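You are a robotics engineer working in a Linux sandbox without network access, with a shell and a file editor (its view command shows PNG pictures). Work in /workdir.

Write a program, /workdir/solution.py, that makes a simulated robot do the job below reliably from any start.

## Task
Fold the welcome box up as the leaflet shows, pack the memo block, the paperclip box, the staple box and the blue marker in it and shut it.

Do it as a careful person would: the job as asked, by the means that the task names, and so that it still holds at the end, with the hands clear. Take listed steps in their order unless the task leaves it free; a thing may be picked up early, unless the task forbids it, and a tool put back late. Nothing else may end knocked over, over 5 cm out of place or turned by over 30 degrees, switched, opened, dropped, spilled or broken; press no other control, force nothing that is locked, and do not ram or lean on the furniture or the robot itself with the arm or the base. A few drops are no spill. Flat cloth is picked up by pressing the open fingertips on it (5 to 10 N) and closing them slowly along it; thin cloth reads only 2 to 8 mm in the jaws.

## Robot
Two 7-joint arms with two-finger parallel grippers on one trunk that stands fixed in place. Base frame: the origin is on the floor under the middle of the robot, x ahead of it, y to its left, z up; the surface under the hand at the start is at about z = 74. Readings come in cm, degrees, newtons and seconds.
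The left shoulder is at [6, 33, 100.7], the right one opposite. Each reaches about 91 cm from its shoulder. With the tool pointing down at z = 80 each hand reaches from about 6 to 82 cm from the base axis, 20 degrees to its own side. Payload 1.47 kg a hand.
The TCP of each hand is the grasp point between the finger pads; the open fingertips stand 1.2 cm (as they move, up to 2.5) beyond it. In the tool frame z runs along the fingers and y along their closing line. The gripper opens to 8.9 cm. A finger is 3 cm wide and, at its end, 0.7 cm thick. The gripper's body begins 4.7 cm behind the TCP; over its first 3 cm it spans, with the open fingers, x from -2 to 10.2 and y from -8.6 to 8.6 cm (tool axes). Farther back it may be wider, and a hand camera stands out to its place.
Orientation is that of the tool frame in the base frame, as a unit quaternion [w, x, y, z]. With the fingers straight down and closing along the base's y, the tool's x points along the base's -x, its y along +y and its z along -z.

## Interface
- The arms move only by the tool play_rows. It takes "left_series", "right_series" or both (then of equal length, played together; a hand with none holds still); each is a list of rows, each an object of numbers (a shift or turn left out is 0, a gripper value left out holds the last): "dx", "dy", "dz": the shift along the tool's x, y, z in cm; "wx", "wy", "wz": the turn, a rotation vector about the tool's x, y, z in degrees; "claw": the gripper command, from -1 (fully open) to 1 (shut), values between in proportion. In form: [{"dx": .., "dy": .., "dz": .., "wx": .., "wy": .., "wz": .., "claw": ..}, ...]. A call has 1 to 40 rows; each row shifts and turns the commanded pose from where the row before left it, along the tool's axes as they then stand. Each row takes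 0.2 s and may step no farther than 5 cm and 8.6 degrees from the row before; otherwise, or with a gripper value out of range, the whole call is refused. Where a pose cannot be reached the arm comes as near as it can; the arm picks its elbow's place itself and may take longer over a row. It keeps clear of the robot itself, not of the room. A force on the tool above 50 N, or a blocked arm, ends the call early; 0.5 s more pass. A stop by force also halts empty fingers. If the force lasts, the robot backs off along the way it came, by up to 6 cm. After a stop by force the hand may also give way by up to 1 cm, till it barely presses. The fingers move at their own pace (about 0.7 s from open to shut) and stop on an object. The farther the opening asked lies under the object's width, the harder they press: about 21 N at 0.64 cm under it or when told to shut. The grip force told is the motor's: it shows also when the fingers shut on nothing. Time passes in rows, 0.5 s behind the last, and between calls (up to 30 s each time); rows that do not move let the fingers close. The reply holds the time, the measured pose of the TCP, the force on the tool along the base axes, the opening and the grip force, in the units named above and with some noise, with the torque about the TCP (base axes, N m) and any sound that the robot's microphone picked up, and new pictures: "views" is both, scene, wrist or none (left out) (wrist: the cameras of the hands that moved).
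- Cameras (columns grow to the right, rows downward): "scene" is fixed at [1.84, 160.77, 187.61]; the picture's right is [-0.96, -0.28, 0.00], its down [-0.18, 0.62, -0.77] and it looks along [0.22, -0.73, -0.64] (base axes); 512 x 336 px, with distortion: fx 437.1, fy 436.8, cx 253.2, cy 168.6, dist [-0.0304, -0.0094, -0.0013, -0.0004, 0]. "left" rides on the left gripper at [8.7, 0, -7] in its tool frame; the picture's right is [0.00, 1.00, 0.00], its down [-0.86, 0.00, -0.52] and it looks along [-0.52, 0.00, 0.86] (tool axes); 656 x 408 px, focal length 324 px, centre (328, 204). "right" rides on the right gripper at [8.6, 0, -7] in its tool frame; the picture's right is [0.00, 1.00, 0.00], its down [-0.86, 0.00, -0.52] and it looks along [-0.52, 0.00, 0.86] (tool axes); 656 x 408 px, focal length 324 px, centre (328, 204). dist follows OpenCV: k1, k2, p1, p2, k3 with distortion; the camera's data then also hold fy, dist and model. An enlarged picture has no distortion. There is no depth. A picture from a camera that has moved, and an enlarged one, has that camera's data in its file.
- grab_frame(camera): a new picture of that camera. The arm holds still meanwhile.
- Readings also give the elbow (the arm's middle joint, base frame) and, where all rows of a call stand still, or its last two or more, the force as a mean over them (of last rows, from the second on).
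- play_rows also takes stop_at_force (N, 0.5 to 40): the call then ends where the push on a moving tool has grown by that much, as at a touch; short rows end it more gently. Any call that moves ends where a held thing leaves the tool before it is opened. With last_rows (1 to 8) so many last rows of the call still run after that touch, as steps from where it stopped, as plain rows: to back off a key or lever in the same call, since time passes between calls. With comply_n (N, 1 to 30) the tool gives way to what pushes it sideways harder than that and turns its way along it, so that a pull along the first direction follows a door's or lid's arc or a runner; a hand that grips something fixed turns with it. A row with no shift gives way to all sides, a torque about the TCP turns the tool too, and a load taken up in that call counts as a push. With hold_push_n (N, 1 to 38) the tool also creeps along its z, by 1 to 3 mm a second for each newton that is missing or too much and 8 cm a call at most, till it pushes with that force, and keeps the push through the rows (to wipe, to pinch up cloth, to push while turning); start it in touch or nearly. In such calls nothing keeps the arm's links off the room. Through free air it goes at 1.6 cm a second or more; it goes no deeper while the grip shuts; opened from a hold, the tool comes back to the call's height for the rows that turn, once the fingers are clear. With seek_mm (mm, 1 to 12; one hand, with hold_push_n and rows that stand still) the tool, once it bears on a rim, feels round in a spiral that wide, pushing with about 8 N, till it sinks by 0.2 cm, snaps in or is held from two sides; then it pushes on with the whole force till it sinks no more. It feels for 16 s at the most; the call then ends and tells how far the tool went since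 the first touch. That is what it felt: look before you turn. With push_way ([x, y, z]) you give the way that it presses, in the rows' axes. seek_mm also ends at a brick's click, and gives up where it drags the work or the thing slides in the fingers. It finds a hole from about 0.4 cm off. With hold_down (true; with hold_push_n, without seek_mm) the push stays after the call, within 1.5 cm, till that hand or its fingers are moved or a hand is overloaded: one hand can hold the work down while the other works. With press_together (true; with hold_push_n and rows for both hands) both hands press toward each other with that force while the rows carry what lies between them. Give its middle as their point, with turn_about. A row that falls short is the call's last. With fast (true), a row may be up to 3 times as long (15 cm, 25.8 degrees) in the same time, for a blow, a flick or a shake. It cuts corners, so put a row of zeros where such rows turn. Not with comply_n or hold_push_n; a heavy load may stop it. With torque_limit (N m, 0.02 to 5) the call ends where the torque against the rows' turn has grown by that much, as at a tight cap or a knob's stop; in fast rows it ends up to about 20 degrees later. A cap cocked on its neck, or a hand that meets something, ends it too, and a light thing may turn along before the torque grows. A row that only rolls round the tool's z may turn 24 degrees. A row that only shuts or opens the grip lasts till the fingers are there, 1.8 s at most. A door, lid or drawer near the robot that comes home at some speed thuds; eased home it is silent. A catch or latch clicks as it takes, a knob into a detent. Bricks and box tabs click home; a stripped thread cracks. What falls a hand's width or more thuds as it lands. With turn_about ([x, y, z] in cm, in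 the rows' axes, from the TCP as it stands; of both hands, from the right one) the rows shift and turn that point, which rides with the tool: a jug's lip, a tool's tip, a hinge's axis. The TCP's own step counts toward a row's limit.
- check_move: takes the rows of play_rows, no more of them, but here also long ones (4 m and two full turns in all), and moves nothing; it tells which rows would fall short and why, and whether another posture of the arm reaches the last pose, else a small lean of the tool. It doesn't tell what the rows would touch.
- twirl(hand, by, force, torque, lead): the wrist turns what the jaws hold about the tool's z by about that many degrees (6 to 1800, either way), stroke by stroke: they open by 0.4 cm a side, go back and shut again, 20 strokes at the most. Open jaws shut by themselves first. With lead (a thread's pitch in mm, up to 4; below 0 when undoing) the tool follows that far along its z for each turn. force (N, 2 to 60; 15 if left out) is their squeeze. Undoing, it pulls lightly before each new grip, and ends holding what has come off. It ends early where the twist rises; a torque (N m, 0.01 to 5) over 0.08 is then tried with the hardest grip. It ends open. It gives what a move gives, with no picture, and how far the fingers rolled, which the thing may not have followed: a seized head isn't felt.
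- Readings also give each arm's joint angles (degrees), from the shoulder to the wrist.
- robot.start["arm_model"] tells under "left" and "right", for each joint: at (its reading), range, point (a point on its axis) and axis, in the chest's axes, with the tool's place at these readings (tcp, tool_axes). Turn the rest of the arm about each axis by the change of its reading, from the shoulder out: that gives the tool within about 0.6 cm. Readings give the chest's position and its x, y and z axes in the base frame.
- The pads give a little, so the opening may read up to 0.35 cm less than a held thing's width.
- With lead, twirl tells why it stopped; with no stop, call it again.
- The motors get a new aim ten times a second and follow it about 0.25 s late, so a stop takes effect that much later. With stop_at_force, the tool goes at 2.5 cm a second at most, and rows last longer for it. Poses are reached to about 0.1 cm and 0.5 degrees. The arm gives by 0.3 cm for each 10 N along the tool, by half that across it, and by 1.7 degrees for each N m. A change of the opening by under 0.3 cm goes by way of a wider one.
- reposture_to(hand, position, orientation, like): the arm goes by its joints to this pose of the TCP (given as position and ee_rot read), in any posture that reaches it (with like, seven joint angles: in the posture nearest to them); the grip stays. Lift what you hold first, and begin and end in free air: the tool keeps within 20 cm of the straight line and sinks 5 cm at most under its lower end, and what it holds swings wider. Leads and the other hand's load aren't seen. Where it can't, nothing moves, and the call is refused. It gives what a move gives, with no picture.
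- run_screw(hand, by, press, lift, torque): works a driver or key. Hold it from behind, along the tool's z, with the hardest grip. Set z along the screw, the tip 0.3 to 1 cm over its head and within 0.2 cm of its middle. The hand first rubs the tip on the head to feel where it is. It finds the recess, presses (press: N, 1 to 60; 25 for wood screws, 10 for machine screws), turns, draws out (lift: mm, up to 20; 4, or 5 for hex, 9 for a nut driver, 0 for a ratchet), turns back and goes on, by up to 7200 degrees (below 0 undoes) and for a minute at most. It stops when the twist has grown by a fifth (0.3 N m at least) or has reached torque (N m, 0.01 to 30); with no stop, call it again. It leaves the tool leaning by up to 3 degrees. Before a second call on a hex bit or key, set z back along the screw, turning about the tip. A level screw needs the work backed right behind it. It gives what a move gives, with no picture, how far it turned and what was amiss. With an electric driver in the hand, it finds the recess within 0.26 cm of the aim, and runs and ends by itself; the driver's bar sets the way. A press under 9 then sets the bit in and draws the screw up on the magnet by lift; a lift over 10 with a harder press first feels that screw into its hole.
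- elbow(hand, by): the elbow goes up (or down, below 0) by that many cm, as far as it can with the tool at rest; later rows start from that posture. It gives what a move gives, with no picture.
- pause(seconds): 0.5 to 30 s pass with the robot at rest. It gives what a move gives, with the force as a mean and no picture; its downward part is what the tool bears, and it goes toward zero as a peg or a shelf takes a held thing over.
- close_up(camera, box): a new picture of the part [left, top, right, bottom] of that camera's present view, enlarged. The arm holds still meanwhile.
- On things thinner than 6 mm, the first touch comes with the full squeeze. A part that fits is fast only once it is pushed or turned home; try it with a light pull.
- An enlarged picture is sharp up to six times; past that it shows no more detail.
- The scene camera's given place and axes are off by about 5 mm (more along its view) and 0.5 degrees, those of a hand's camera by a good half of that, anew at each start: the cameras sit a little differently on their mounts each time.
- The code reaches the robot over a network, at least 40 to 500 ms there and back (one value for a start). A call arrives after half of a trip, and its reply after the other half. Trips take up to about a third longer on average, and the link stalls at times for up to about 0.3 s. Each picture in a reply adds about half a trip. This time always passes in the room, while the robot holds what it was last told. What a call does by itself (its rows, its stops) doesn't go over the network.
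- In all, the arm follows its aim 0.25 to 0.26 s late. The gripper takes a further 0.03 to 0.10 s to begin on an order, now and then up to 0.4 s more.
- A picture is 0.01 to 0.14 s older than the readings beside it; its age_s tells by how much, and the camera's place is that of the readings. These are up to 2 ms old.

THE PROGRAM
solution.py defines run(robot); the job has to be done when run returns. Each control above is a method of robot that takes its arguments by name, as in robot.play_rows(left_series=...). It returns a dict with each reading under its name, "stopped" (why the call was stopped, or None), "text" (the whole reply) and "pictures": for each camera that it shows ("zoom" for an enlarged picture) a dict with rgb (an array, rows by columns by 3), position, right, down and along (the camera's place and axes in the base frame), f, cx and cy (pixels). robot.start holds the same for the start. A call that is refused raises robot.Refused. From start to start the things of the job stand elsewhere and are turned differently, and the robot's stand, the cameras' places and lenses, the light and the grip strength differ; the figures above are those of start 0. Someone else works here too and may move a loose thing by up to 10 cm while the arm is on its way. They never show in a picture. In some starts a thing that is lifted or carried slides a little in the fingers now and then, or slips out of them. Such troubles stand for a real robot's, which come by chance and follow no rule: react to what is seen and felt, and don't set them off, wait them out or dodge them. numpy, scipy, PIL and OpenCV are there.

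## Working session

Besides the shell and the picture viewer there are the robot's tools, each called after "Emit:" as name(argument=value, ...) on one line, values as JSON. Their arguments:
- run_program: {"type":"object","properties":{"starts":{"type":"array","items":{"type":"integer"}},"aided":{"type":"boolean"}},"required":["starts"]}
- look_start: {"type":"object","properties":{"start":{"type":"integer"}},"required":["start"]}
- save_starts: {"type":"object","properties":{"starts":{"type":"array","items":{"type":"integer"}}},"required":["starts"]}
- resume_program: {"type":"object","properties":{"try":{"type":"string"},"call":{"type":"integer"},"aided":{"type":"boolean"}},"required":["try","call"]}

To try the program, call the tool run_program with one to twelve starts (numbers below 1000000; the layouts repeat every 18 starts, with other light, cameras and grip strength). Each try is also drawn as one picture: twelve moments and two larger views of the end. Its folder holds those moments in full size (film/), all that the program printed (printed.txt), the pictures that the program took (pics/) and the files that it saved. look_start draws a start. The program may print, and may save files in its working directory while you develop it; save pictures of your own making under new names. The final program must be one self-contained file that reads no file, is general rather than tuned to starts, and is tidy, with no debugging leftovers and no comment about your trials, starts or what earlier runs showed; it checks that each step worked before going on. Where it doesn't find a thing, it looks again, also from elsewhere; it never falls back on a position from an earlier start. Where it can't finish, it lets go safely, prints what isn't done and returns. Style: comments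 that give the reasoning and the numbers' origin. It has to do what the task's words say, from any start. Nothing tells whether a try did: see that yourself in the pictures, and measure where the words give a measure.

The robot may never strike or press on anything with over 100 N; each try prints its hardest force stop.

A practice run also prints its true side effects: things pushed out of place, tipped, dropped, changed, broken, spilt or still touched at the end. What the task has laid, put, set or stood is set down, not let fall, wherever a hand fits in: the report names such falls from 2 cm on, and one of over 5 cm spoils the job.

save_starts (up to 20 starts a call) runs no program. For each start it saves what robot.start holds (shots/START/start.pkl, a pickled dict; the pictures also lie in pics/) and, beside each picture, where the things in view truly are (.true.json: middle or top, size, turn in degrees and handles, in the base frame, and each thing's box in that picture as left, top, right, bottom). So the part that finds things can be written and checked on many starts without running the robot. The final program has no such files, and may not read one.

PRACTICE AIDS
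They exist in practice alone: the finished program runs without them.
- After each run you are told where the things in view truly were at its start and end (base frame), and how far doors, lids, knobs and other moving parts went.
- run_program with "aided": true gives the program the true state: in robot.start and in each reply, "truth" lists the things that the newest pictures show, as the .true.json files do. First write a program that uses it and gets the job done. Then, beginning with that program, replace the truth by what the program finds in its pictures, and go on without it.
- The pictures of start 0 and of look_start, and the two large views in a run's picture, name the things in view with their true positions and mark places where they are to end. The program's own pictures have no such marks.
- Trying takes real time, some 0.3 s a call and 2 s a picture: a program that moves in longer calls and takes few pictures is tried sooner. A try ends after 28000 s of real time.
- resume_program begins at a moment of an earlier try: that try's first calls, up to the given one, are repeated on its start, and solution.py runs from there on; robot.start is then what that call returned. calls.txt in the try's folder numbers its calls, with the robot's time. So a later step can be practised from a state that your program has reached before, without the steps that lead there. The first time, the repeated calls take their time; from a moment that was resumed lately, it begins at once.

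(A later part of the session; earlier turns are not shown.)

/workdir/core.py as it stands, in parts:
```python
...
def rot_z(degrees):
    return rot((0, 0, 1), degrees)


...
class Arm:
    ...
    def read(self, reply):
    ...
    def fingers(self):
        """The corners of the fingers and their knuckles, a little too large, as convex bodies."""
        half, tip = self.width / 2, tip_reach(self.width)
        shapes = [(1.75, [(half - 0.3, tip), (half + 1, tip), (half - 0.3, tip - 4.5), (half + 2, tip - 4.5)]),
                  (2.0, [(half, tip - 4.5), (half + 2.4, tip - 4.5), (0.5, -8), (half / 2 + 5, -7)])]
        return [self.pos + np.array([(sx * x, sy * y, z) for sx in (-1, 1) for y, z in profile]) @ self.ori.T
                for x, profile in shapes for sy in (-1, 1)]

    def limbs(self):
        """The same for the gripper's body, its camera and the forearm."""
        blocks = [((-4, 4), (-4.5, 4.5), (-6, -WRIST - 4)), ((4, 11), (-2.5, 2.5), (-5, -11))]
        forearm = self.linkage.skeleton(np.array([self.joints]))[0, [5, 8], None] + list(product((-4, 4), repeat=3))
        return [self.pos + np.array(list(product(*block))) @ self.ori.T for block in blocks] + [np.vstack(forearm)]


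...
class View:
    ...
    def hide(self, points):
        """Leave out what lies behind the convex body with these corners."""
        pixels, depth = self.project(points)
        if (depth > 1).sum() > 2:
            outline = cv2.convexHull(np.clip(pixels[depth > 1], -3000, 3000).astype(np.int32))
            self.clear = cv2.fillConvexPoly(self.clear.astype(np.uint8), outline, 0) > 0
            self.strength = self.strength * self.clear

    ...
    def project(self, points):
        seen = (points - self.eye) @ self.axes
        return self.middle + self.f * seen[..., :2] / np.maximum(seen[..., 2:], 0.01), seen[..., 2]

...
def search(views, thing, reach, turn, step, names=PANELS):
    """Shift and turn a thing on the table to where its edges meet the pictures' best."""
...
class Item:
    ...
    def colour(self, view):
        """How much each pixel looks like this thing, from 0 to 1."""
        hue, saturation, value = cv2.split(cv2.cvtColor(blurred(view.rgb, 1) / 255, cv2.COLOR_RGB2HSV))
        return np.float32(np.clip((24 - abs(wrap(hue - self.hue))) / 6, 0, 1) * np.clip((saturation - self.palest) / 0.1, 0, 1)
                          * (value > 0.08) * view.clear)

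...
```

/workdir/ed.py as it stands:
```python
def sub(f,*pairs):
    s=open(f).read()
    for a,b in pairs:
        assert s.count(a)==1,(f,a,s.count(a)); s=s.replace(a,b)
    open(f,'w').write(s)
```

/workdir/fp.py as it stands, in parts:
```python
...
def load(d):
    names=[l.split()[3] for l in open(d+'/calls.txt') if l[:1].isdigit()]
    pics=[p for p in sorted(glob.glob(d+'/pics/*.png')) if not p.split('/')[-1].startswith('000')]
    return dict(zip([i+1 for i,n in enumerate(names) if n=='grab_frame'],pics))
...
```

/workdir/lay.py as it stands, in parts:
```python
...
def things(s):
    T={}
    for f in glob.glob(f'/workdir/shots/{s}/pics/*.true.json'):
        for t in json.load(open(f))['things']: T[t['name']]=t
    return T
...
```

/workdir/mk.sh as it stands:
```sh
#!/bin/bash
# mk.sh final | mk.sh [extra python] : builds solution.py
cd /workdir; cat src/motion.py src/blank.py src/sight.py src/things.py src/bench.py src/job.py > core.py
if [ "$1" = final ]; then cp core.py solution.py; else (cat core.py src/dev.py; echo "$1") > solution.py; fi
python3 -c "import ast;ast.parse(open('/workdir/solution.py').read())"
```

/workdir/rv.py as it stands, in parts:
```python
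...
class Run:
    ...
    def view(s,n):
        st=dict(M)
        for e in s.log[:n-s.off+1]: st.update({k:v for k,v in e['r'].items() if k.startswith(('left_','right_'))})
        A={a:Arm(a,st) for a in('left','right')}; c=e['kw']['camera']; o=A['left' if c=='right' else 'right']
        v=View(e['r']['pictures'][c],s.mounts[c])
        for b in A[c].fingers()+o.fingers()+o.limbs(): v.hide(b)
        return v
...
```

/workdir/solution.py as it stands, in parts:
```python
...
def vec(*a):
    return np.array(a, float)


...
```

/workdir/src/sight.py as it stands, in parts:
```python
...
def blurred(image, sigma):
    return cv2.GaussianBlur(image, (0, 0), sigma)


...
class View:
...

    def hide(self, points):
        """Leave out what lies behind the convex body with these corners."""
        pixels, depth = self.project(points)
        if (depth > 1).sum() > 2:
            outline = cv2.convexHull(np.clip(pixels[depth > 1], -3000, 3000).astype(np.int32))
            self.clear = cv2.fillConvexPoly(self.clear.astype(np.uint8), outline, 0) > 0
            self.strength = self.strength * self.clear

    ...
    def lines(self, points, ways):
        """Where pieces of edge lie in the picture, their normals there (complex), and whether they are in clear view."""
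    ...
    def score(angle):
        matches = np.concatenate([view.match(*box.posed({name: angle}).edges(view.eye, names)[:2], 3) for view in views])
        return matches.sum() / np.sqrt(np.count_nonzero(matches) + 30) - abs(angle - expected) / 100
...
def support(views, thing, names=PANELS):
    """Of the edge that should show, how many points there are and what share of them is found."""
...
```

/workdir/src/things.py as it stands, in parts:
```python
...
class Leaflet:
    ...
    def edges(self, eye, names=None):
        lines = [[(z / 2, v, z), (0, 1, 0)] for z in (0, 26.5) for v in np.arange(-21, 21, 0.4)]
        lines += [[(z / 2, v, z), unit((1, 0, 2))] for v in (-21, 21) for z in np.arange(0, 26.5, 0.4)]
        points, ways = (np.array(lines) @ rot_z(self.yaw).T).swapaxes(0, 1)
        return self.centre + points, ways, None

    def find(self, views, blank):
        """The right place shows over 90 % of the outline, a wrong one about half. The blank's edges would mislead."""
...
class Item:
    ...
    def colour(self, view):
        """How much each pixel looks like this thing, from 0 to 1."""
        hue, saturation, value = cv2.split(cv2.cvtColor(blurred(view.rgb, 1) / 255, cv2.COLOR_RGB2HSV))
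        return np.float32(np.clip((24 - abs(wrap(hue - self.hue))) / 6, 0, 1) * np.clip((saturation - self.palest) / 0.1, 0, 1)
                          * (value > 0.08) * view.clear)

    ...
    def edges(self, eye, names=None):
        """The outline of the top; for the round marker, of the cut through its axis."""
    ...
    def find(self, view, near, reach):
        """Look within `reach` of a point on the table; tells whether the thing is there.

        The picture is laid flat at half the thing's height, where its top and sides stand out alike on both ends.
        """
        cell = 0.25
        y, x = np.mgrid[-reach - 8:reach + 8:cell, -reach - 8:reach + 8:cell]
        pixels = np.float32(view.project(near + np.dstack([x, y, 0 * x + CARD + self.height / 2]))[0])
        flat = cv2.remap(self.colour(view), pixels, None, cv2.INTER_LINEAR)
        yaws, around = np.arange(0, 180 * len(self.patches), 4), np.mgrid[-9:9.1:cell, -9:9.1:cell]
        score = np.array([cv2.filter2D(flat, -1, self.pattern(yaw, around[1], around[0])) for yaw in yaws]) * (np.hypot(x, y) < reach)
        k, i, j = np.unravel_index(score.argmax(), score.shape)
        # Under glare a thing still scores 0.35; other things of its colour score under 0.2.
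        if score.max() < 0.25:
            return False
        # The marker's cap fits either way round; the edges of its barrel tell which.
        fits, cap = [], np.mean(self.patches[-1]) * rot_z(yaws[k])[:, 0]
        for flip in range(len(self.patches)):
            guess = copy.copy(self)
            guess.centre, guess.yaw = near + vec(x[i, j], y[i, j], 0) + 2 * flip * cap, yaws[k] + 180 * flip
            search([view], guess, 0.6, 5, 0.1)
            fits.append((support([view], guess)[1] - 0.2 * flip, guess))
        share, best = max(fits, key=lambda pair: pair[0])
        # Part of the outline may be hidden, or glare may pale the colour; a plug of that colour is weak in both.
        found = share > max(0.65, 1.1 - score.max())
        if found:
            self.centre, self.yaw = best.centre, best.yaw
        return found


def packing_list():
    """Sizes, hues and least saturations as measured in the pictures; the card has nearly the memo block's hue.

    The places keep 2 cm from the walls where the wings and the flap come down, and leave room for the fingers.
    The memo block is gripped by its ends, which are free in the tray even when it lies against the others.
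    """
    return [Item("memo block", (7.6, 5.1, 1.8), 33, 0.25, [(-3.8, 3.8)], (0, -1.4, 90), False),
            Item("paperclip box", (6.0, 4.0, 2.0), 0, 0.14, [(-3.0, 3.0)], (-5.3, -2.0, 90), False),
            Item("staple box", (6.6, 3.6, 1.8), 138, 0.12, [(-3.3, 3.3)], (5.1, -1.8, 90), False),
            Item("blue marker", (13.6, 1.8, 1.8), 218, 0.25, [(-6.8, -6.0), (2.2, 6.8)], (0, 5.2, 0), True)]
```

View /workdir/v/a.png

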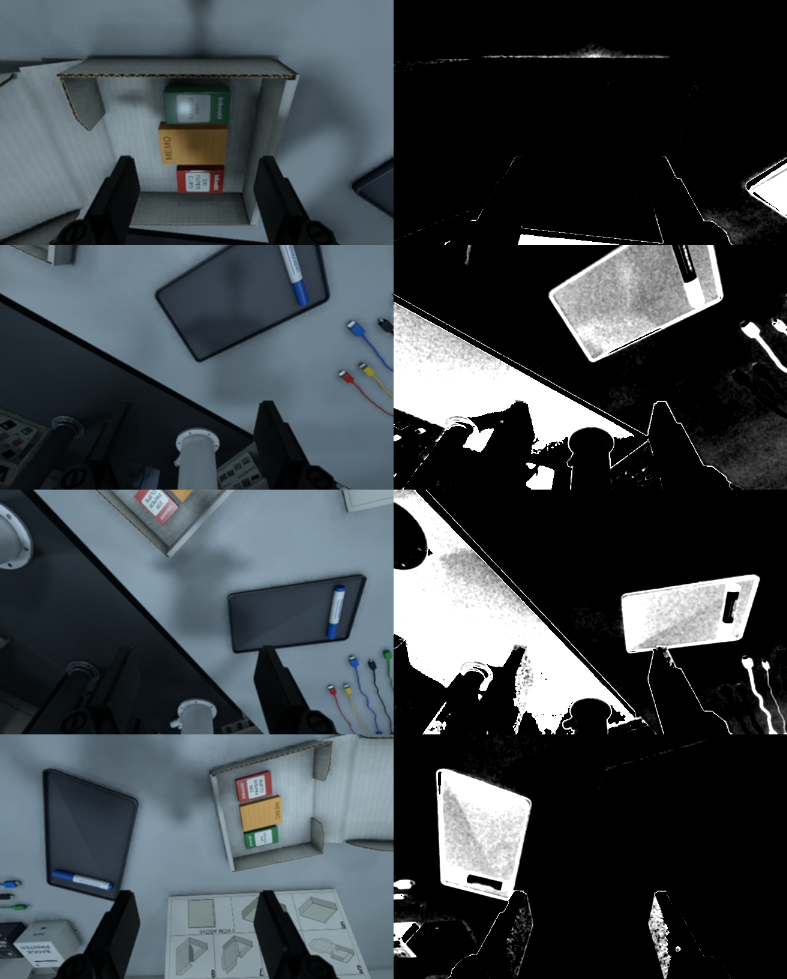

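```bash
cd /workdir; cat > mkds.py <<'E'
import pickle,numpy as np,glob,os
G={}; exec(open('core.py').read(),G)
NAMES=['memo block','paperclip box','staple box','blue marker']
os.makedirs('ds2',exist_ok=True)
cal={d:m for d,_,m,_,_ in pickle.load(open('cal.pkl','rb'))}
start=pickle.load(open('shots/0/start.pkl','rb'))
for d in cal:
    log=pickle.load(open(d+'/log.pkl','rb')); T={}; out=[]; arms=[G['Arm'](n,start) for n in ('left','right')]; home=None; last=None
    for e in log:
        r=e['r']
        if 'left_position' in r and 'right_position' in r and 'left_joint angles' in r:
            for a in arms: a.read(r)
        if not r.get('pictures'): continue
        F={t['name']:t for t in r.get('truth') or []}; T.update(F)
        if home is None and 'welcome box' in T: home=T['welcome box']
        tag=str(e['tag'])
        if 'right' in r['pictures'] and any(k in tag for k in ('pack','shut')):
            p=r['pictures']['right']
            if last is not None and np.linalg.norm(np.array(p['position'])-last)<0.05: continue
            last=np.array(p['position'])
            out.append(dict(n=e['n'],tag=tag,pic=p,mount=cal[d]['right'],hide=arms[1].fingers()+arms[0].fingers()+arms[0].limbs(),
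                 fresh=[n for n in NAMES if n in F],truth={n:(T[n]['centre'],T[n]['yaw']) for n in NAMES},box=T['welcome box'],home=home))
    pickle.dump(out,open('ds2/'+d[5:]+'.pkl','wb')); print(d,len(out),end='; ')
print([(o['n'],o['tag'],o['fresh']) for o in out])
E
python3 mkds.py | cut -c1-3000
```

```text
runs/061_start44 0; runs/061_start58 0; runs/061_start66 0; runs/061_start93 0; runs/061_start95 0; runs/061_start97 0; runs/061_start98 0; runs/061_start99 0; runs/062_start101 0; runs/062_start103 0; runs/062_start104 0; runs/062_start105 0; runs/062_start107 0; runs/062_start108 0; runs/062_start109 0; runs/062_start110 0; runs/062_start114 0; runs/062_start116 0; runs/064_start70012 0; runs/064_start70013 0; runs/064_start70014 0; runs/064_start70015 0; runs/064_start70016 0; runs/064_start70017 0; runs/064_start70019 0; runs/064_start70020 0; runs/064_start70021 0; []
```

```bash
cd /workdir; python3 - <<'E'
import pickle
log=pickle.load(open('runs/064_start70021/log.pkl','rb'))
print(log[420].keys(), [(e['n'],e['tag'],e['kw']['camera'][0]) for e in log[395:] if e['name']=='grab_frame'])
print([k for k in log[421]['r']])
E
sed -n 1,118p src/dev.py | cut -c1-200
```

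```text
dict_keys(['n', 'name', 'tag', 'kw', 'r']) [(396, '', 'r'), (397, '', 'r'), (402, '', 'r'), (408, '', 'l'), (413, '', 'r'), (414, '', 'r'), (417, '', 'r'), (422, '', 'r'), (432, '', 'l'), (433, '', 'r'), (434, '', 'r'), (435, '', 'r'), (440, '', 'r'), (446, '', 'l'), (451, '', 'r'), (452, '', 'r'), (455, '', 'r'), (460, '', 'r'), (466, '', 'l'), (471, '', 'r'), (472, '', 'r'), (475, '', 'r'), (480, '', 'r'), (487, '', 'l'), (492, '', 'r'), (493, '', 'r'), (494, '', 'r'), (495, '', 'r'), (496, '', 'r'), (500, '', 'r'), (504, '', 'l'), (505, '', 'r'), (511, '', 'l'), (515, '', 'l'), (543, '', 'r'), (544, '', 'l'), (545, '', 'r')]
['stopped', 'text', 'taken', 'truth', 'pictures']


# ---- dev only
import pickle,time,traceback
TN={'left side':'near side','right side':'far side','lid flap':'flap','left lid wing':'near wing','right lid wing':'far wing','left front ear':'near front ear','left back ear':'near back ear','right f
_out=open('out.txt','w')
def P(*a): print(*a,file=_out,flush=True)
np.set_printoptions(suppress=True,precision=2,linewidth=200)
class Spy:
    def __init__(s,robot):
        s._r=robot; s.start=robot.start; s.Refused=robot.Refused; s.log=[]; s.n=0; s.tag=''; s.truth={}; s.seen={}; s.snaps={}; s.faults=[]
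        if 'arm_model' not in s.start: s.start=dict(pickle.load(open('/workdir/shots/0/start.pkl','rb')),**s.start)
    def __getattr__(s,name):
        f=getattr(s._r,name)
        def g(**kw):
            if s.faults and name not in('grab_frame','check_move'):
                st=[f'{x.name}:{x.line}' for x in traceback.extract_stack()]
                for F in list(s.faults):
                    if any(x.startswith(F[0]+':') and F[1] in x for x in st):
                        F[2]-=1
                        if F[2]==0:
                            s.faults.remove(F); P('INJECT',s.n,F[0],F[1],F[3:] and F[3].__name__)
                            if len(F)<4: raise Failed('injected')
                            kw=F[3](s.job,kw) or kw
            s.n+=1
            try: r=f(**kw)
            except s.Refused as e:
                P('   refused',s.n,name,str(e)[:150]); s.log.append(dict(n=s.n,name=name,tag=s.tag,kw=kw,r={'text':str(e)})); raise
            if r.get('pictures'):
                for t in r.get('truth') or []:
                    n=t['name'].replace('welcome box ',''); n=TN.get(n,n); s.truth[n]=t; s.seen[n]=s.n
            s.log.append(dict(n=s.n,name=name,tag=s.tag,kw=kw,r=r))
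            if r.get('stopped') and 'stop_at_force' not in kw and 'held thing' not in r['stopped']: P('   !',s.n,r['stopped'][:150])
            if name=='check_move':
                if 'fall short' in r['text']: P('   check',s.n,r['text'][:170])
            else:
                for w in ("heard","short by"):
                    if w in r['text']: P('   *',s.n,r['text'][max(0,r['text'].index(w)-40*(w!='heard')):][:120].replace('\n',' '))
            return r
        return g
    def save(s): pickle.dump(s.log,open('log.pkl','wb')); pickle.dump(s.snaps,open('snaps.pkl','wb'))
SH=lambda n:n.split()[0][0]+'wing' if 'wing' in n else ''.join(w[0] for w in n.split()).upper() if ' ' in n else n
import sys as _sys
def caller():
    f=_sys._getframe(2); o=[]
    while f and f.f_code.co_name!='attempt':
        if f.f_code.co_name not in('see','adopt'): o.append(f.f_code.co_name)
        f=f.f_back
    return '<'.join(o[:3])
_fit=fit
def fit(views,box,loose=()):
    global SUP
    r=_fit(views,box,loose); SUP=[support([v],box) for v in views]; return r
_sup=support; LASTSUP=[0]
def support(v,t,*a):
    r=_sup(v,t,*a)
    if isinstance(t,Item): LASTSUP[0]=r[1]
    return r
class DevJob(Job):
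    def adopt(s,views,box):
        r=s.robot; r.snaps['fit',r.n]=(box.posed(),list(s.loose),len(views)); ok=super().adopt(views,box); T=r.truth; m=f"{r.n} {caller()} "+'/'.join(f'{a}:{b:.2f}' for a,b in SUP)
        if 'welcome box' in T:
            t=T['welcome box']; tb=Box((*t['centre'][:2],74),t['yaw']); m+=f" err{tb.local(box.centre)[:2]} {box.yaw-t['yaw']:.1f}"+(f" TILT{t['tilt']}" if t['tilt'] else '')
            for n in PANELS:
                if n in T and 'now' in T[n] and r.seen[n]>r.n-12 and (n in s.loose or abs(box.angle[n]-T[n]['now'])>(1.5 if n in('lid','back wall') else 6)): m+=f" {SH(n)}={box.angle[n]:.0f}({T[n]['no
        else: m+=f" {box.centre[:2]} {box.yaw:.1f}"+''.join(f" {SH(n)}={box.angle[n]:.0f}" for n in s.loose)
        P(m+('' if ok else ' REJECTED')); return ok
    def best_place(s,*a):
        b=super().best_place(*a)
        if b is not s.box: P('  place',s.box.local(b.centre)[:2],round(b.yaw-s.box.yaw),'home',s.home.local(b.centre)[:2],round(b.yaw-s.home.yaw))
        return b
    def in_place(s,it):
        ok=super().in_place(it); t=s.robot.truth.get(it.name)
        P('  ',s.robot.n,it.name,round(LASTSUP[0],2),s.box.local(it.centre)[:2],round(wrap(2*(it.yaw-s.box.yaw))/2),ok,*(['err',(it.centre-vec(*t['centre']))[:2],'z',t['centre'][2]] if t else [])); re
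    def let_go(s,t):
        P('TROUBLE',s.robot.n,_sys.exc_info()[1],'|',[f.name for f in traceback.extract_tb(_sys.exc_info()[2])][1:]); super().let_go(t)
    def snap(s,i):
        s.robot.snaps[s.robot.n]=dict(step=i,box=vars(s.box.posed()),home=s.home and vars(s.home),leaflet=s.leaflet and vars(s.leaflet),amid=s.amid,held=s.held and (s.held[0].name,s.held[1]),locked=s.
def run(robot):
    robot=Spy(robot); job=DevJob(robot); plan=job.plan(); robot.job=job; first=0; t0=time.time()
    if RESUME:
        S=pickle.load(open(f'/workdir/runs/{RESUME[0]}/snaps.pkl','rb'))[RESUME[1]]; first=RESUME[2] if RESUME[2:] else S['step']; mk=lambda d:Box(d['centre'],d['yaw'],d['angle'])
        job.box=mk(S['box']); job.home=mk(S['home']); job.leaflet=Leaflet(job.home); vars(job.leaflet).update(S.get('leaflet',{})); job.amid=S.get('amid'); job.locked=S['locked']; job.held=S['held'] a
        for a,m,o in zip(job.arms,S['mounts'],S['opening']): a.mount[:]=m; a.opening=o
    try:
        if RESUME: HOOK(job)
        for i,(title,*step) in list(enumerate(plan))[first:LAST]:
            job.snap(i); P(f'== {robot.n} {title} [{time.time()-t0:.0f}s]')
            if not job.attempt(*step): print('Not done:',title); P('GAVE UP'); break
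            if i==0: HOOK(job); P('  mounts',*[a.mount for a in job.arms],job.box.centre,round(job.box.yaw,1),'leaflet',job.home.local(job.leaflet.centre)[:2],round(job.leaflet.yaw-job.home.yaw))
        else: print('done'); P('DONE',robot.n,round(time.time()-t0))
    except Exception: P(traceback.format_exc()); print('EXC')
    finally:
        for k,v in robot.snaps.items():
            if isinstance(k,tuple): robot.snaps[k]=(vars(v[0]),*v[1:])
        robot.save()
RESUME=None; LAST=99
def HOOK(job): pass

LAY=[(38,30),(46,18),(40,21),(40,9),(46,22),(43,22),(45.5,6),(49,7),(38,21.5),(39,11),(41,16),(41,20),(49,20),(41,-.6),(45.5,22),(57,22),(51,28),(48,29)]
YAW=[23,3,-7,13,10,-8,15,17,-20,12,-6,-17,-8,12,-11,1,1,-7]
def layout(job): return int(np.argmin(np.linalg.norm(np.array(LAY)-job.home.centre[:2],axis=1)+abs(np.array(YAW)-job.home.yaw)/2))
def drop(job,kw):
    r=kw['right_series']; r[len(r)//3]['claw']=-1
def misplace(job,kw): kw['right_series'][0]['dx']+=1.8
def moved(job,kw): job.box.centre=job.box.centre+vec(-3,5,0); job.box.yaw+=8
def short(job,kw):
    for k in kw:
        if 'series' in k: kw[k]=[{}]
def weak(job,kw):
    for r in kw['left_series']:
        if 'claw' in r: r['claw']=min(r['claw'],claw_for(2.1))
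def weakblind(job,kw):
    weak(job,kw); ck=job.check
    def once(arm,name,e,l): job.check=ck; ck(arm,name,e,0); job.box.angle[name]=96; job.locked[name]=96
    job.check=once; pl=job.push_lid
    def pl2(st): job.locked.pop('near wing',0); job.locked.pop('far wing',0); pl(st)
    job.push_lid=pl2
```

```bash
cd /workdir; python3 - <<'E'
from ed import *
sub('mkds.py',("    for e in log:\n","    out_txt=open(d+'/out.txt').read(); import re; n0=int(re.search(r'== (\\d+) set the box',out_txt)[1]); n1=int(re.search(r'== (\\d+) shut',out_txt)[1])\n    for e in log:\n"),
("any(k in tag for k in ('pack','shut'))","(n0<e['n']<=n1 or e['n']>log[-1]['n']-3)"),("tag=str(e['tag'])","tag='shut' if e['n']>n1 else 'pack'"))
E
python3 mkds.py | cut -c1-2500; du -sh ds2
```

```text
runs/061_start44 18; runs/061_start58 17; runs/061_start66 19; runs/061_start93 15; runs/061_start95 22; runs/061_start97 15; runs/061_start98 15; runs/061_start99 16; runs/062_start101 19; runs/062_start103 19; runs/062_start104 18; runs/062_start105 16; runs/062_start107 17; runs/062_start108 16; runs/062_start109 14; runs/062_start110 16; runs/062_start114 15; runs/062_start116 20; runs/064_start70012 20; runs/064_start70013 18; runs/064_start70014 20; runs/064_start70015 17; runs/064_start70016 20; runs/064_start70017 15; runs/064_start70019 19; runs/064_start70020 17; runs/064_start70021 17; [(390, 'pack', ['memo block', 'paperclip box', 'staple box', 'blue marker']), (393, 'pack', ['memo block', 'paperclip box', 'staple box', 'blue marker']), (402, 'pack', ['memo block', 'paperclip box', 'staple box', 'blue marker']), (413, 'pack', ['memo block', 'paperclip box', 'staple box', 'blue marker']), (417, 'pack', ['memo block', 'paperclip box', 'staple box', 'blue marker']), (422, 'pack', ['memo block', 'paperclip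 box', 'staple box', 'blue marker']), (433, 'pack', ['memo block', 'paperclip box', 'staple box', 'blue marker']), (440, 'pack', ['memo block', 'paperclip box', 'staple box', 'blue marker']), (451, 'pack', ['memo block', 'paperclip box', 'staple box', 'blue marker']), (455, 'pack', ['memo block', 'paperclip box', 'staple box', 'blue marker']), (460, 'pack', ['memo block', 'paperclip box', 'staple box', 'blue marker']), (471, 'pack', ['memo block', 'paperclip box', 'staple box', 'blue marker']), (475, 'pack', ['memo block', 'paperclip box', 'staple box', 'blue marker']), (480, 'pack', ['memo block', 'paperclip box', 'staple box', 'blue marker']), (492, 'pack', ['memo block', 'paperclip box', 'staple box', 'blue marker']), (543, 'shut', ['memo block', 'paperclip box', 'staple box', 'blue marker']), (545, 'shut', ['memo block', 'paperclip box', 'staple box', 'blue marker'])]
362M	ds2
```

```bash
cd /workdir; cat > t31.py <<'E'
import pickle,numpy as np,glob,cv2,fp
np.set_printoptions(suppress=True,precision=2,linewidth=200)
G={}; exec(open('core.py').read(),G); rot_z=G['rot_z']
def grey(rgb):
    px=rgb[::4,::4].reshape(-1,3)+1; px=px[px.sum(1)>=np.median(px.sum(1))]
    return np.median(px/px.mean(1,keepdims=True),0)
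casts=[]
for d in sorted(glob.glob('runs/06[35]_*')):
    m=fp.load(d); ks=sorted(m)
    for k in ks[:2]:
        rgb=np.float32(fp.pic(m[k])['rgb']); casts.append((*grey(rgb),np.percentile(rgb,75)))
casts=np.array(casts); print('cast mean',casts.mean(0),'sd',casts.std(0),'min',casts.min(0),'max',casts.max(0))
S={}
for f in sorted(glob.glob('ds2/*.pkl')):
    for o in pickle.load(open(f,'rb')):
        if o['tag']!='pack': continue
        p=o['pic']; rgb=np.float32(p['rgb']); g=grey(rgb)
        v=G['View'].__new__(G['View']); v.mount=o['mount']; v.given=np.array(p['position']),np.c_[p['right'],p['down'],p['along']]; v.f=p['f']; v.middle=np.array([p['cx'],p['cy']])-.5
        clear=np.ones(rgb.shape[:2],bool); v.clear=clear; v.strength=0
        for b in o['hide']: v.hide(b)
        hs=[cv2.cvtColor(cv2.GaussianBlur(np.float32(rgb/gg),(0,0),1)/255,cv2.COLOR_RGB2HSV) for gg in (np.ones(3),g)]
        for it in G['packing_list']():
            c,yaw=o['truth'][it.name]; c=np.array(c)
            if np.hypot(*(c[:2]-o['box']['centre'][:2]))<14: continue
            if it.name[0]=='b': pts=[(s*x,0,.6) for x in (3,4,5,6) for s in (1,)]; 
            else: pts=[(x,s*(it.breadth/2-.25),it.height/2) for x in (-2,-1,0,1,2) for s in (-1,1)]
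            best=None
            for dy in ((90,270) if it.name[0]=='b' else (0,) if it.name[0]!='m' else (90,)):
                px=v.project(c+np.array(pts)@rot_z(yaw+dy).T)[0]
                if (px<3).any() or (px>(652,404)).any(): best=None; break
                x,y=np.rint(px).astype(int).T
                if not v.clear[y,x].all(): best=None; break
                r=[np.r_[np.median(G['wrap'](h[y,x,0]-it.hue)),np.median(h[y,x,1])] for h in hs]
                if best is None or r[1][1]>best[1][1]: best=r
            if best is not None: S.setdefault(it.name,[]).append(np.r_[best[0],best[1]])
        c,yaw=o['truth']['blue marker']
        if np.hypot(*(np.array(c[:2])-o['box']['centre'][:2]))>14:
            px=v.project(np.array(c)+np.array([(2.6*s,y,-.9) for s in (-1,1) for y in (-4,-2,0,2,4)])@rot_z(yaw).T)[0]
            if (px>3).all() and (px<(652,404)).all():
                x,y=np.rint(px).astype(int).T; S.setdefault('tray',[]).append([np.median(h[y,x,k]) for h in hs for k in (0,1)])
for k,a in S.items(): print(k,len(a)); print(np.percentile(a,[0,1,10,50,90,99,100],axis=0).T)
E
OMP_NUM_THREADS=1 python3 t31.py
```

```text
cast mean [  0.99   1.01   1.   155.11] sd [ 0.04  0.01  0.04 12.22] min [  0.87   0.99   0.94 129.  ] max [  1.04   1.04   1.11 194.  ]
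memo block 66
[[-3.11 -2.59 -1.38  0.08  1.84  2.76  2.82]
 [ 0.5   0.52  0.55  0.59  0.63  0.68  0.68]
 [-2.94 -2.9  -2.39 -1.02 -0.3   0.16  0.22]
 [ 0.51  0.53  0.56  0.59  0.63  0.66  0.68]]
paperclip box 115
[[-13.21 -12.14   1.21   5.54   9.44  10.92  11.69]
 [  0.09   0.15   0.26   0.4    0.56   0.67   0.71]
 [  0.99   1.18   3.1    4.65   5.38   6.87   7.89]
 [  0.12   0.18   0.27   0.41   0.56   0.67   0.69]]
staple box 160
[[-58.19 -52.42 -26.25  -5.21  26.57  52.    72.63]
 [  0.05   0.08   0.11   0.22   0.33   0.39   0.42]
 [-29.85 -21.88  -9.34  -5.33  -1.13   7.78  13.18]
 [  0.05   0.06   0.09   0.2    0.31   0.36   0.38]]
tray 173
[[ 16.8   21.15  52.69 211.28 233.52 272.22 322.08]
 [  0.01   0.01   0.02   0.08   0.14   0.18   0.2 ]
 [168.64 216.45 221.97 229.23 242.47 255.8  264.52]
 [  0.02   0.02   0.03   0.07   0.1    0.13   0.18]]
blue marker 157
[[-1.32 -0.78 -0.04  1.78  3.91  5.28  5.55]
 [ 0.36  0.38  0.48  0.58  0.7   0.79  0.81]
 [-0.05  0.04  1.41  2.98  4.47  5.86  6.66]
 [ 0.3   0.42  0.49  0.59  0.7   0.78  0.8 ]]
```

```bash
cd /workdir; python3 - <<'E'
from ed import *
s=open('src/things.py').read()
a=s.index("        k, i, j = np.unravel_index(score.argmax(), score.shape)"); b=s.index("def packing_list")
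s=s[:a]+'''        fits = []
        # Under glare a thing still scores 0.35. Other things of its colour may score more, so the best three are tried.
        for _ in range(3):
            k, i, j = np.unravel_index(score.argmax(), score.shape)
            if score.max() > 0.25:
                fits.append((score.max(), *self.fit(view, near + vec(x[i, j], y[i, j], 0), yaws[k])))
            score *= np.hypot(x - x[i, j], y - y[i, j]) > 5
        # Part of the outline may be hidden, or glare may pale the colour; a plug of that colour is weak in both.
        fits = [(tint + share, guess) for tint, share, guess in fits if share > max(0.65, 1.1 - tint)]
        if fits:
            best = max(fits, key=lambda pair: pair[0])[1]
            self.centre, self.yaw = best.centre, best.yaw
        return bool(fits)

    def fit(self, view, centre, yaw):
        """The share of the outline that shows near this place, and a copy of the thing laid there.

        The marker's cap fits either way round; the edges of its barrel tell which.
        """
        fits, cap = [], np.mean(self.patches[-1]) * rot_z(yaw)[:, 0]
        for flip in range(len(self.patches)):
            guess = copy.copy(self)
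            guess.centre, guess.yaw = centre + 2 * flip * cap, yaw + 180 * flip
            search([view], guess, 0.6, 5, 0.1)
            fits.append((support([view], guess)[1] - 0.2 * flip, guess))
        return max(fits, key=lambda pair: pair[0])


'''+s[b:]
open('src/things.py','w').write(s)
sub('src/things.py',('''        hue, saturation, value = cv2.split(cv2.cvtColor(blurred(view.rgb, 1) / 255, cv2.COLOR_RGB2HSV))
''','''        hue, saturation, value = cv2.split(cv2.cvtColor(blurred(view.balanced(), 1) / 255, cv2.COLOR_RGB2HSV))
'''))
sub('src/sight.py',('''    def hide(self, points):''','''    def balanced(self):
        """The picture without the cast of camera and light, which shows in its brighter half: that is mostly grey table and pale card."""
        pixels = self.rgb[::4, ::4].reshape(-1, 3) + 1
        bright = pixels[pixels.sum(1) >= np.median(pixels.sum(1))]
        return self.rgb / np.median(bright / bright.mean(1, keepdims=True), 0)

    def hide(self, points):'''))
E
./mk.sh final > /dev/null; cat > t32.py <<'E'
# python3 t32.py CODE AUG part nparts every -> v/find_CODE_AUG_part.pkl
import pickle,numpy as np,glob,cv2,sys,os
cv2.setNumThreads(1)
code,aug,part,parts,every=sys.argv[1],float(sys.argv[2]),*map(int,sys.argv[3:6])
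G={}; exec(open(code).read(),G); rot_z=G['rot_z']; R=[]; C=[]
if hasattr(G['Item'],'fit'):
    f0=G['Item'].fit
    def f(s,v,c,y):
        r=f0(s,v,c,y); C.append((sys._getframe(1).f_locals['score'].max(),r[0],r[1].centre)); return r
    G['Item'].fit=f
for fi,fn in enumerate(sorted(glob.glob('ds2/*.pkl'))):
    if fi%parts!=part: continue
    for oi,o in enumerate(pickle.load(open(fn,'rb'))):
        if (oi+fi)%every: continue
        rng=np.random.default_rng(fi*100+oi); p=dict(o['pic']); im=np.float32(p['rgb'])
        if aug:
            t=rng.normal()*.07*aug; im=im*np.float32([1+t,1+.02*aug*rng.normal(),1-t])*rng.uniform(1-.35*aug,1+.2*aug)
            im=cv2.GaussianBlur(im,(0,0),.01+rng.uniform(0,1.1*aug))+rng.normal(size=im.shape)*rng.uniform(0,3*aug)
        p['rgb']=np.uint8(np.clip(im,0,255)); v=G['View'](p,o['mount'])
        for b in o['hide']: v.hide(b)
        h=o['home']; tray=np.array([*h['centre'][:2],74])+rot_z(h['yaw'])@[0,-45,0]; bc=np.array([*o['box']['centre'][:2],74])
        for it in G['packing_list']():
            c,yaw=o['truth'][it.name]; c=np.array([*c[:2],74.]); del C[:]
            ok=it.find(v,(tray+bc)/2,np.linalg.norm(tray-bc)/2+25)
            g=G['copy'].copy(it); g.centre,g.yaw=c,yaw+90*(it.name[0] in'mb'); vis=v.lines(*g.edges(None)[:2])[2].mean()
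            R.append(dict(f=fn[4:-4],n=o['n'],tag=o['tag'],name=it.name,ok=ok,vis=vis,err=np.linalg.norm(it.centre-c) if ok else None,at=it.centre,inbox=np.linalg.norm(c-bc)<12,dist=np.linalg.norm(v.eye-c),
               C=[(a,b,np.linalg.norm(cc-c),cc) for a,b,cc in C]))
pickle.dump(R,open(f'v/find_{os.path.basename(code)[:-3]}_{aug:g}_{part}.pkl','wb'))
E
cat > t33.py <<'E'
import pickle,glob,sys,numpy as np
np.set_printoptions(suppress=True,precision=2,linewidth=200)
R=[r for f in glob.glob(f'v/find_{sys.argv[1]}_?.pkl') for r in pickle.load(open(f,'rb'))]
for name in ('memo block','paperclip box','staple box','blue marker'):
    A=[r for r in R if r['name']==name and r['tag']=='pack']; S=[r for r in R if r['name']==name and r['tag']=='shut']
    T=[r for r in A if r['vis']>.97 and not r['inbox']]; B=[r for r in A if r['vis']>.97 and r['inbox'] and r['dist']<32]
    fl=[r for r in A if r['ok'] and r['err']>1.2]
    print(name,len(A),'tray miss',sum(not r['ok'] for r in T),'/',len(T),'box miss',sum(not r['ok'] for r in B),'/',len(B),'false',len(fl),'shut false',sum(r['ok'] for r in S),'/',len(S))
    if len(sys.argv)>2:
        for r in [r for r in T+B if not r['ok']][:6]+fl[:8]: print('   ',r['f'],r['n'],r['ok'],round(r['vis'],2),round(r['dist']),r['at'],[np.array(c[:3]) for c in r['C']])
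        t=np.array([c[:2] for r in T+B for c in r['C'] if c[2]<1]); w=np.array([c[:2] for r in A for c in r['C'] if c[2]>3]+[(0,0)])
        print('   true tint/share/sum',*np.percentile(np.c_[t,t.sum(1)],[0,2,10,50],axis=0).T,'| wrong',len(w),*w[np.argsort(-w[:,1])[:6]])
E
export OMP_NUM_THREADS=1; time (python3 t32.py solution.py 0 0 2 2 & python3 t32.py solution.py 0 1 2 2; wait); python3 t33.py solution_0 v | cut -c1-250
```

```text
Still running in the background as job /tmp/bash_jobs.1000/9b5016867476 (pid 15068).
```

```bash
cd /workdir; cat /tmp/bash_jobs.1000/9b5016867476/rc /tmp/bash_jobs.1000/9b5016867476/stdout /tmp/bash_jobs.1000/9b5016867476/stderr 2>&1 | cut -c1-250; ps aux | grep t32 | head -3; ls -la v/find*
```

```text
0
memo block 222 tray miss 0 / 34 box miss 0 / 63 false 1 shut false 0 / 13
    062_start109 456 True 0.24 51 [42.34 19.19 74.  ] [array([0.27, 0.94, 1.38])]
   true tint/share/sum [0.7  0.82 0.88 0.94] [0.95 0.96 0.97 0.98] [1.67 1.8  1.85 1.92] | wrong 16 [0.26 0.85] [0.26 0.78] [0.25 0.68] [0.25 0.64] [0.26 0.59] [0.26 0.58]
paperclip box 222 tray miss 8 / 59 box miss 0 / 32 false 5 shut false 0 / 13
    061_start99 392 False 1.0 25 None [array([0.58, 0.47, 2.35]), array([ 0.32,  0.72, 27.94]), array([0.26, 0.33, 5.59])]
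    062_start110 407 False 1.0 25 None [array([0.5 , 0.51, 1.43]), array([0.25, 0.33, 5.6 ])]
    062_start104 403 False 1.0 54 None [array([0.59, 0.55, 1.43]), array([0.26, 0.33, 5.01])]
    062_start104 431 False 1.0 54 None [array([0.57, 0.56, 1.53]), array([0.27, 0.32, 5.01])]
    064_start70012 383 False 1.0 51 None [array([0.58, 0.62, 1.82]), array([ 0.34,  0.35, 29.04]), array([0.27, 0.33, 5.07])]
    064_start70016 399 False 1.0 53 None [array([0.6 , 0.54, 1.26]), array([0.29, 0.61, 2.68])]
    062_start103 401 True 0.5 18 [ 62.9  -36.99  74.  ] [array([0.35, 0.8 , 1.2 ])]
    064_start70015 403 True 0.5 18 [ 62.66 -37.23  74.  ] [array([0.36, 0.8 , 1.54])]
    061_start66 391 True 0.93 49 [ 65.46 -17.39  74.  ] [array([0.56, 0.67, 1.46]), array([ 0.35,  0.36, 35.36])]
    061_start66 415 True 1.0 49 [ 65.36 -17.39  74.  ] [array([0.57, 0.7 , 1.56]), array([ 0.35,  0.36, 35.28]), array([0.26, 0.33, 5.13])]
    064_start70016 412 True 0.51 18 [ 42.21 -40.53  74.  ] [array([0.41, 0.82, 1.33])]
   true tint/share/sum [0.48 0.5  0.55 0.63] [0.84 0.85 0.95 0.98] [1.37 1.39 1.48 1.61] | wrong 56 [0.32 0.72] [0.29 0.61] [0.33 0.6 ] [0.34 0.58] [0.35 0.58] [0.33 0.57]
staple box 222 tray miss 1 / 79 box miss 0 / 30 false 2 shut false 0 / 13
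    064_start70017 407 False 1.0 24 None [array([0.33, 0.75, 1.14])]
    062_start108 395 True 1.0 25 [35.14 -9.91 74.  ] [array([0.59, 0.81, 1.24])]
    062_start101 423 True 0.51 18 [ 37.03 -29.86  74.  ] [array([0.38, 0.73, 1.77])]
   true tint/share/sum [0.35 0.38 0.51 0.59] [0.8  0.88 0.95 0.98] [1.31 1.37 1.47 1.56] | wrong 53 [0.28 0.72] [0.26 0.71] [0.3  0.66] [0.31 0.66] [0.38 0.65] [0.3  0.64]
blue marker 222 tray miss 0 / 74 box miss 0 / 18 false 8 shut false 0 / 13
    061_start58 422 True 0.36 24 [ 58.54 -24.82  74.  ] [array([0.79, 0.56, 1.5 ]), array([0.79, 0.94, 1.29]), array([0.41, 0.09, 6.24])]
    062_start103 423 True 0.68 28 [ 46.15 -32.24  74.  ] [array([0.81, 0.8 , 1.28]), array([0.81, 0.59, 1.36]), array([0.39, 0.06, 8.79])]
    062_start103 445 True 0.35 25 [ 46.6  -32.44  74.  ] [array([0.8 , 0.94, 1.27]), array([0.79, 0.74, 1.28]), array([0.4 , 0.24, 5.2 ])]
    062_start105 437 True 0.82 28 [ 66.91 -29.63  74.  ] [array([0.85, 0.8 , 1.32]), array([0.79, 0.64, 1.67]), array([0.45, 0.12, 5.81])]
    064_start70013 450 True 0.89 22 [ 45.76 -15.33  74.  ] [array([0.79, 0.79, 0.44]), array([0.66, 1.  , 9.11]), array([0.41, 0.03, 8.23])]
    064_start70015 426 True 0.87 28 [ 45.81 -31.98  74.  ] [array([0.86, 0.81, 1.52]), array([0.81, 0.61, 1.63]), array([0.43, 0.12, 5.8 ])]
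    064_start70017 447 True 0.34 24 [ 66.42 -29.22  74.  ] [array([0.79, 0.47, 1.62]), array([0.79, 0.67, 1.62]), array([0.42, 0.11, 6.59])]
    062_start114 455 True 0.35 25 [ 52.35 -42.5   74.  ] [array([0.8 , 0.92, 1.34]), array([0.79, 0.74, 1.3 ]), array([0.4 , 0.3 , 4.33])]
   true tint/share/sum [0.75 0.76 0.81 0.86] [0.66 0.67 0.7  0.87] [1.4  1.44 1.5  1.76] | wrong 179 [0.66 1.  ] [0.81 0.89] [0.81 0.83] [0.58 0.82] [0.83 0.81] [0.79 0.78]

real	10m19.317s
user	17m8.815s
sys	0m45.586s
agent    15104  0.0  0.0   4320  2640 ?        S    13:45   0:00 grep t32
-rw-r--r-- 1 agent agent 114586 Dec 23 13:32 v/find_solution_0_0.pkl
-rw-r--r-- 1 agent agent  93385 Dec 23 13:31 v/find_solution_0_1.pkl
```

```bash
cd /workdir; cat > t34.py <<'E'
import pickle,numpy as np,cv2,sys
G={}; exec(open('core.py').read(),G); O={}; exec(open('old/final_b.py').read(),O); t=[]
for spec in sys.argv[1:]:
    f,n,k=spec.split(':'); o=[o for o in pickle.load(open(f'ds2/{f}.pkl','rb')) if o['n']==int(n)][0]; col=[]
    for M in (O,G):
        v=M['View'](o['pic'],o['mount'])
        for b in o['hide']: v.hide(b)
        it=M['packing_list']()[int(k)]; c=np.array([*o['truth'][it.name][0][:2],74.]); ok=it.find(v,c,10); print(spec,ok,ok and (it.centre-c).round(2),end=' | ')
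        col.append(np.uint8(np.dstack([it.colour(v)]*3)*255))
    print()
    x,y=v.project(c+[0,0,1.3])[0].astype(int); r=int(9*324/np.linalg.norm(v.eye-c))
    t.append(np.vstack([cv2.resize(cv2.getRectSubPix(np.ascontiguousarray(im),(2*r,2*r),(float(x),float(y))),(240,240)) for im in [o['pic']['rgb'][...,::-1]]+col]))
cv2.imwrite('v/a.png',np.hstack(t))
E
OMP_NUM_THREADS=1 timeout 120 python3 t34.py 061_start99:392:1 062_start110:407:1 062_start104:403:1 064_start70012:383:1 064_start70017:407:2 062_start108:395:2
```

```text
061_start99:392:1 True [0.6  1.15 0.  ] | 061_start99:392:1 True [0.6  1.15 0.  ] | 
062_start110:407:1 False False | 062_start110:407:1 False False | 
062_start104:403:1 False False | 062_start104:403:1 False False | 
064_start70012:383:1 False False | 064_start70012:383:1 False False | 
064_start70017:407:2 False False | 064_start70017:407:2 False False | 
062_start108:395:2 True [-0.9  0.7  0. ] | 062_start108:395:2 True [-0.9  0.7  0. ] | 
```

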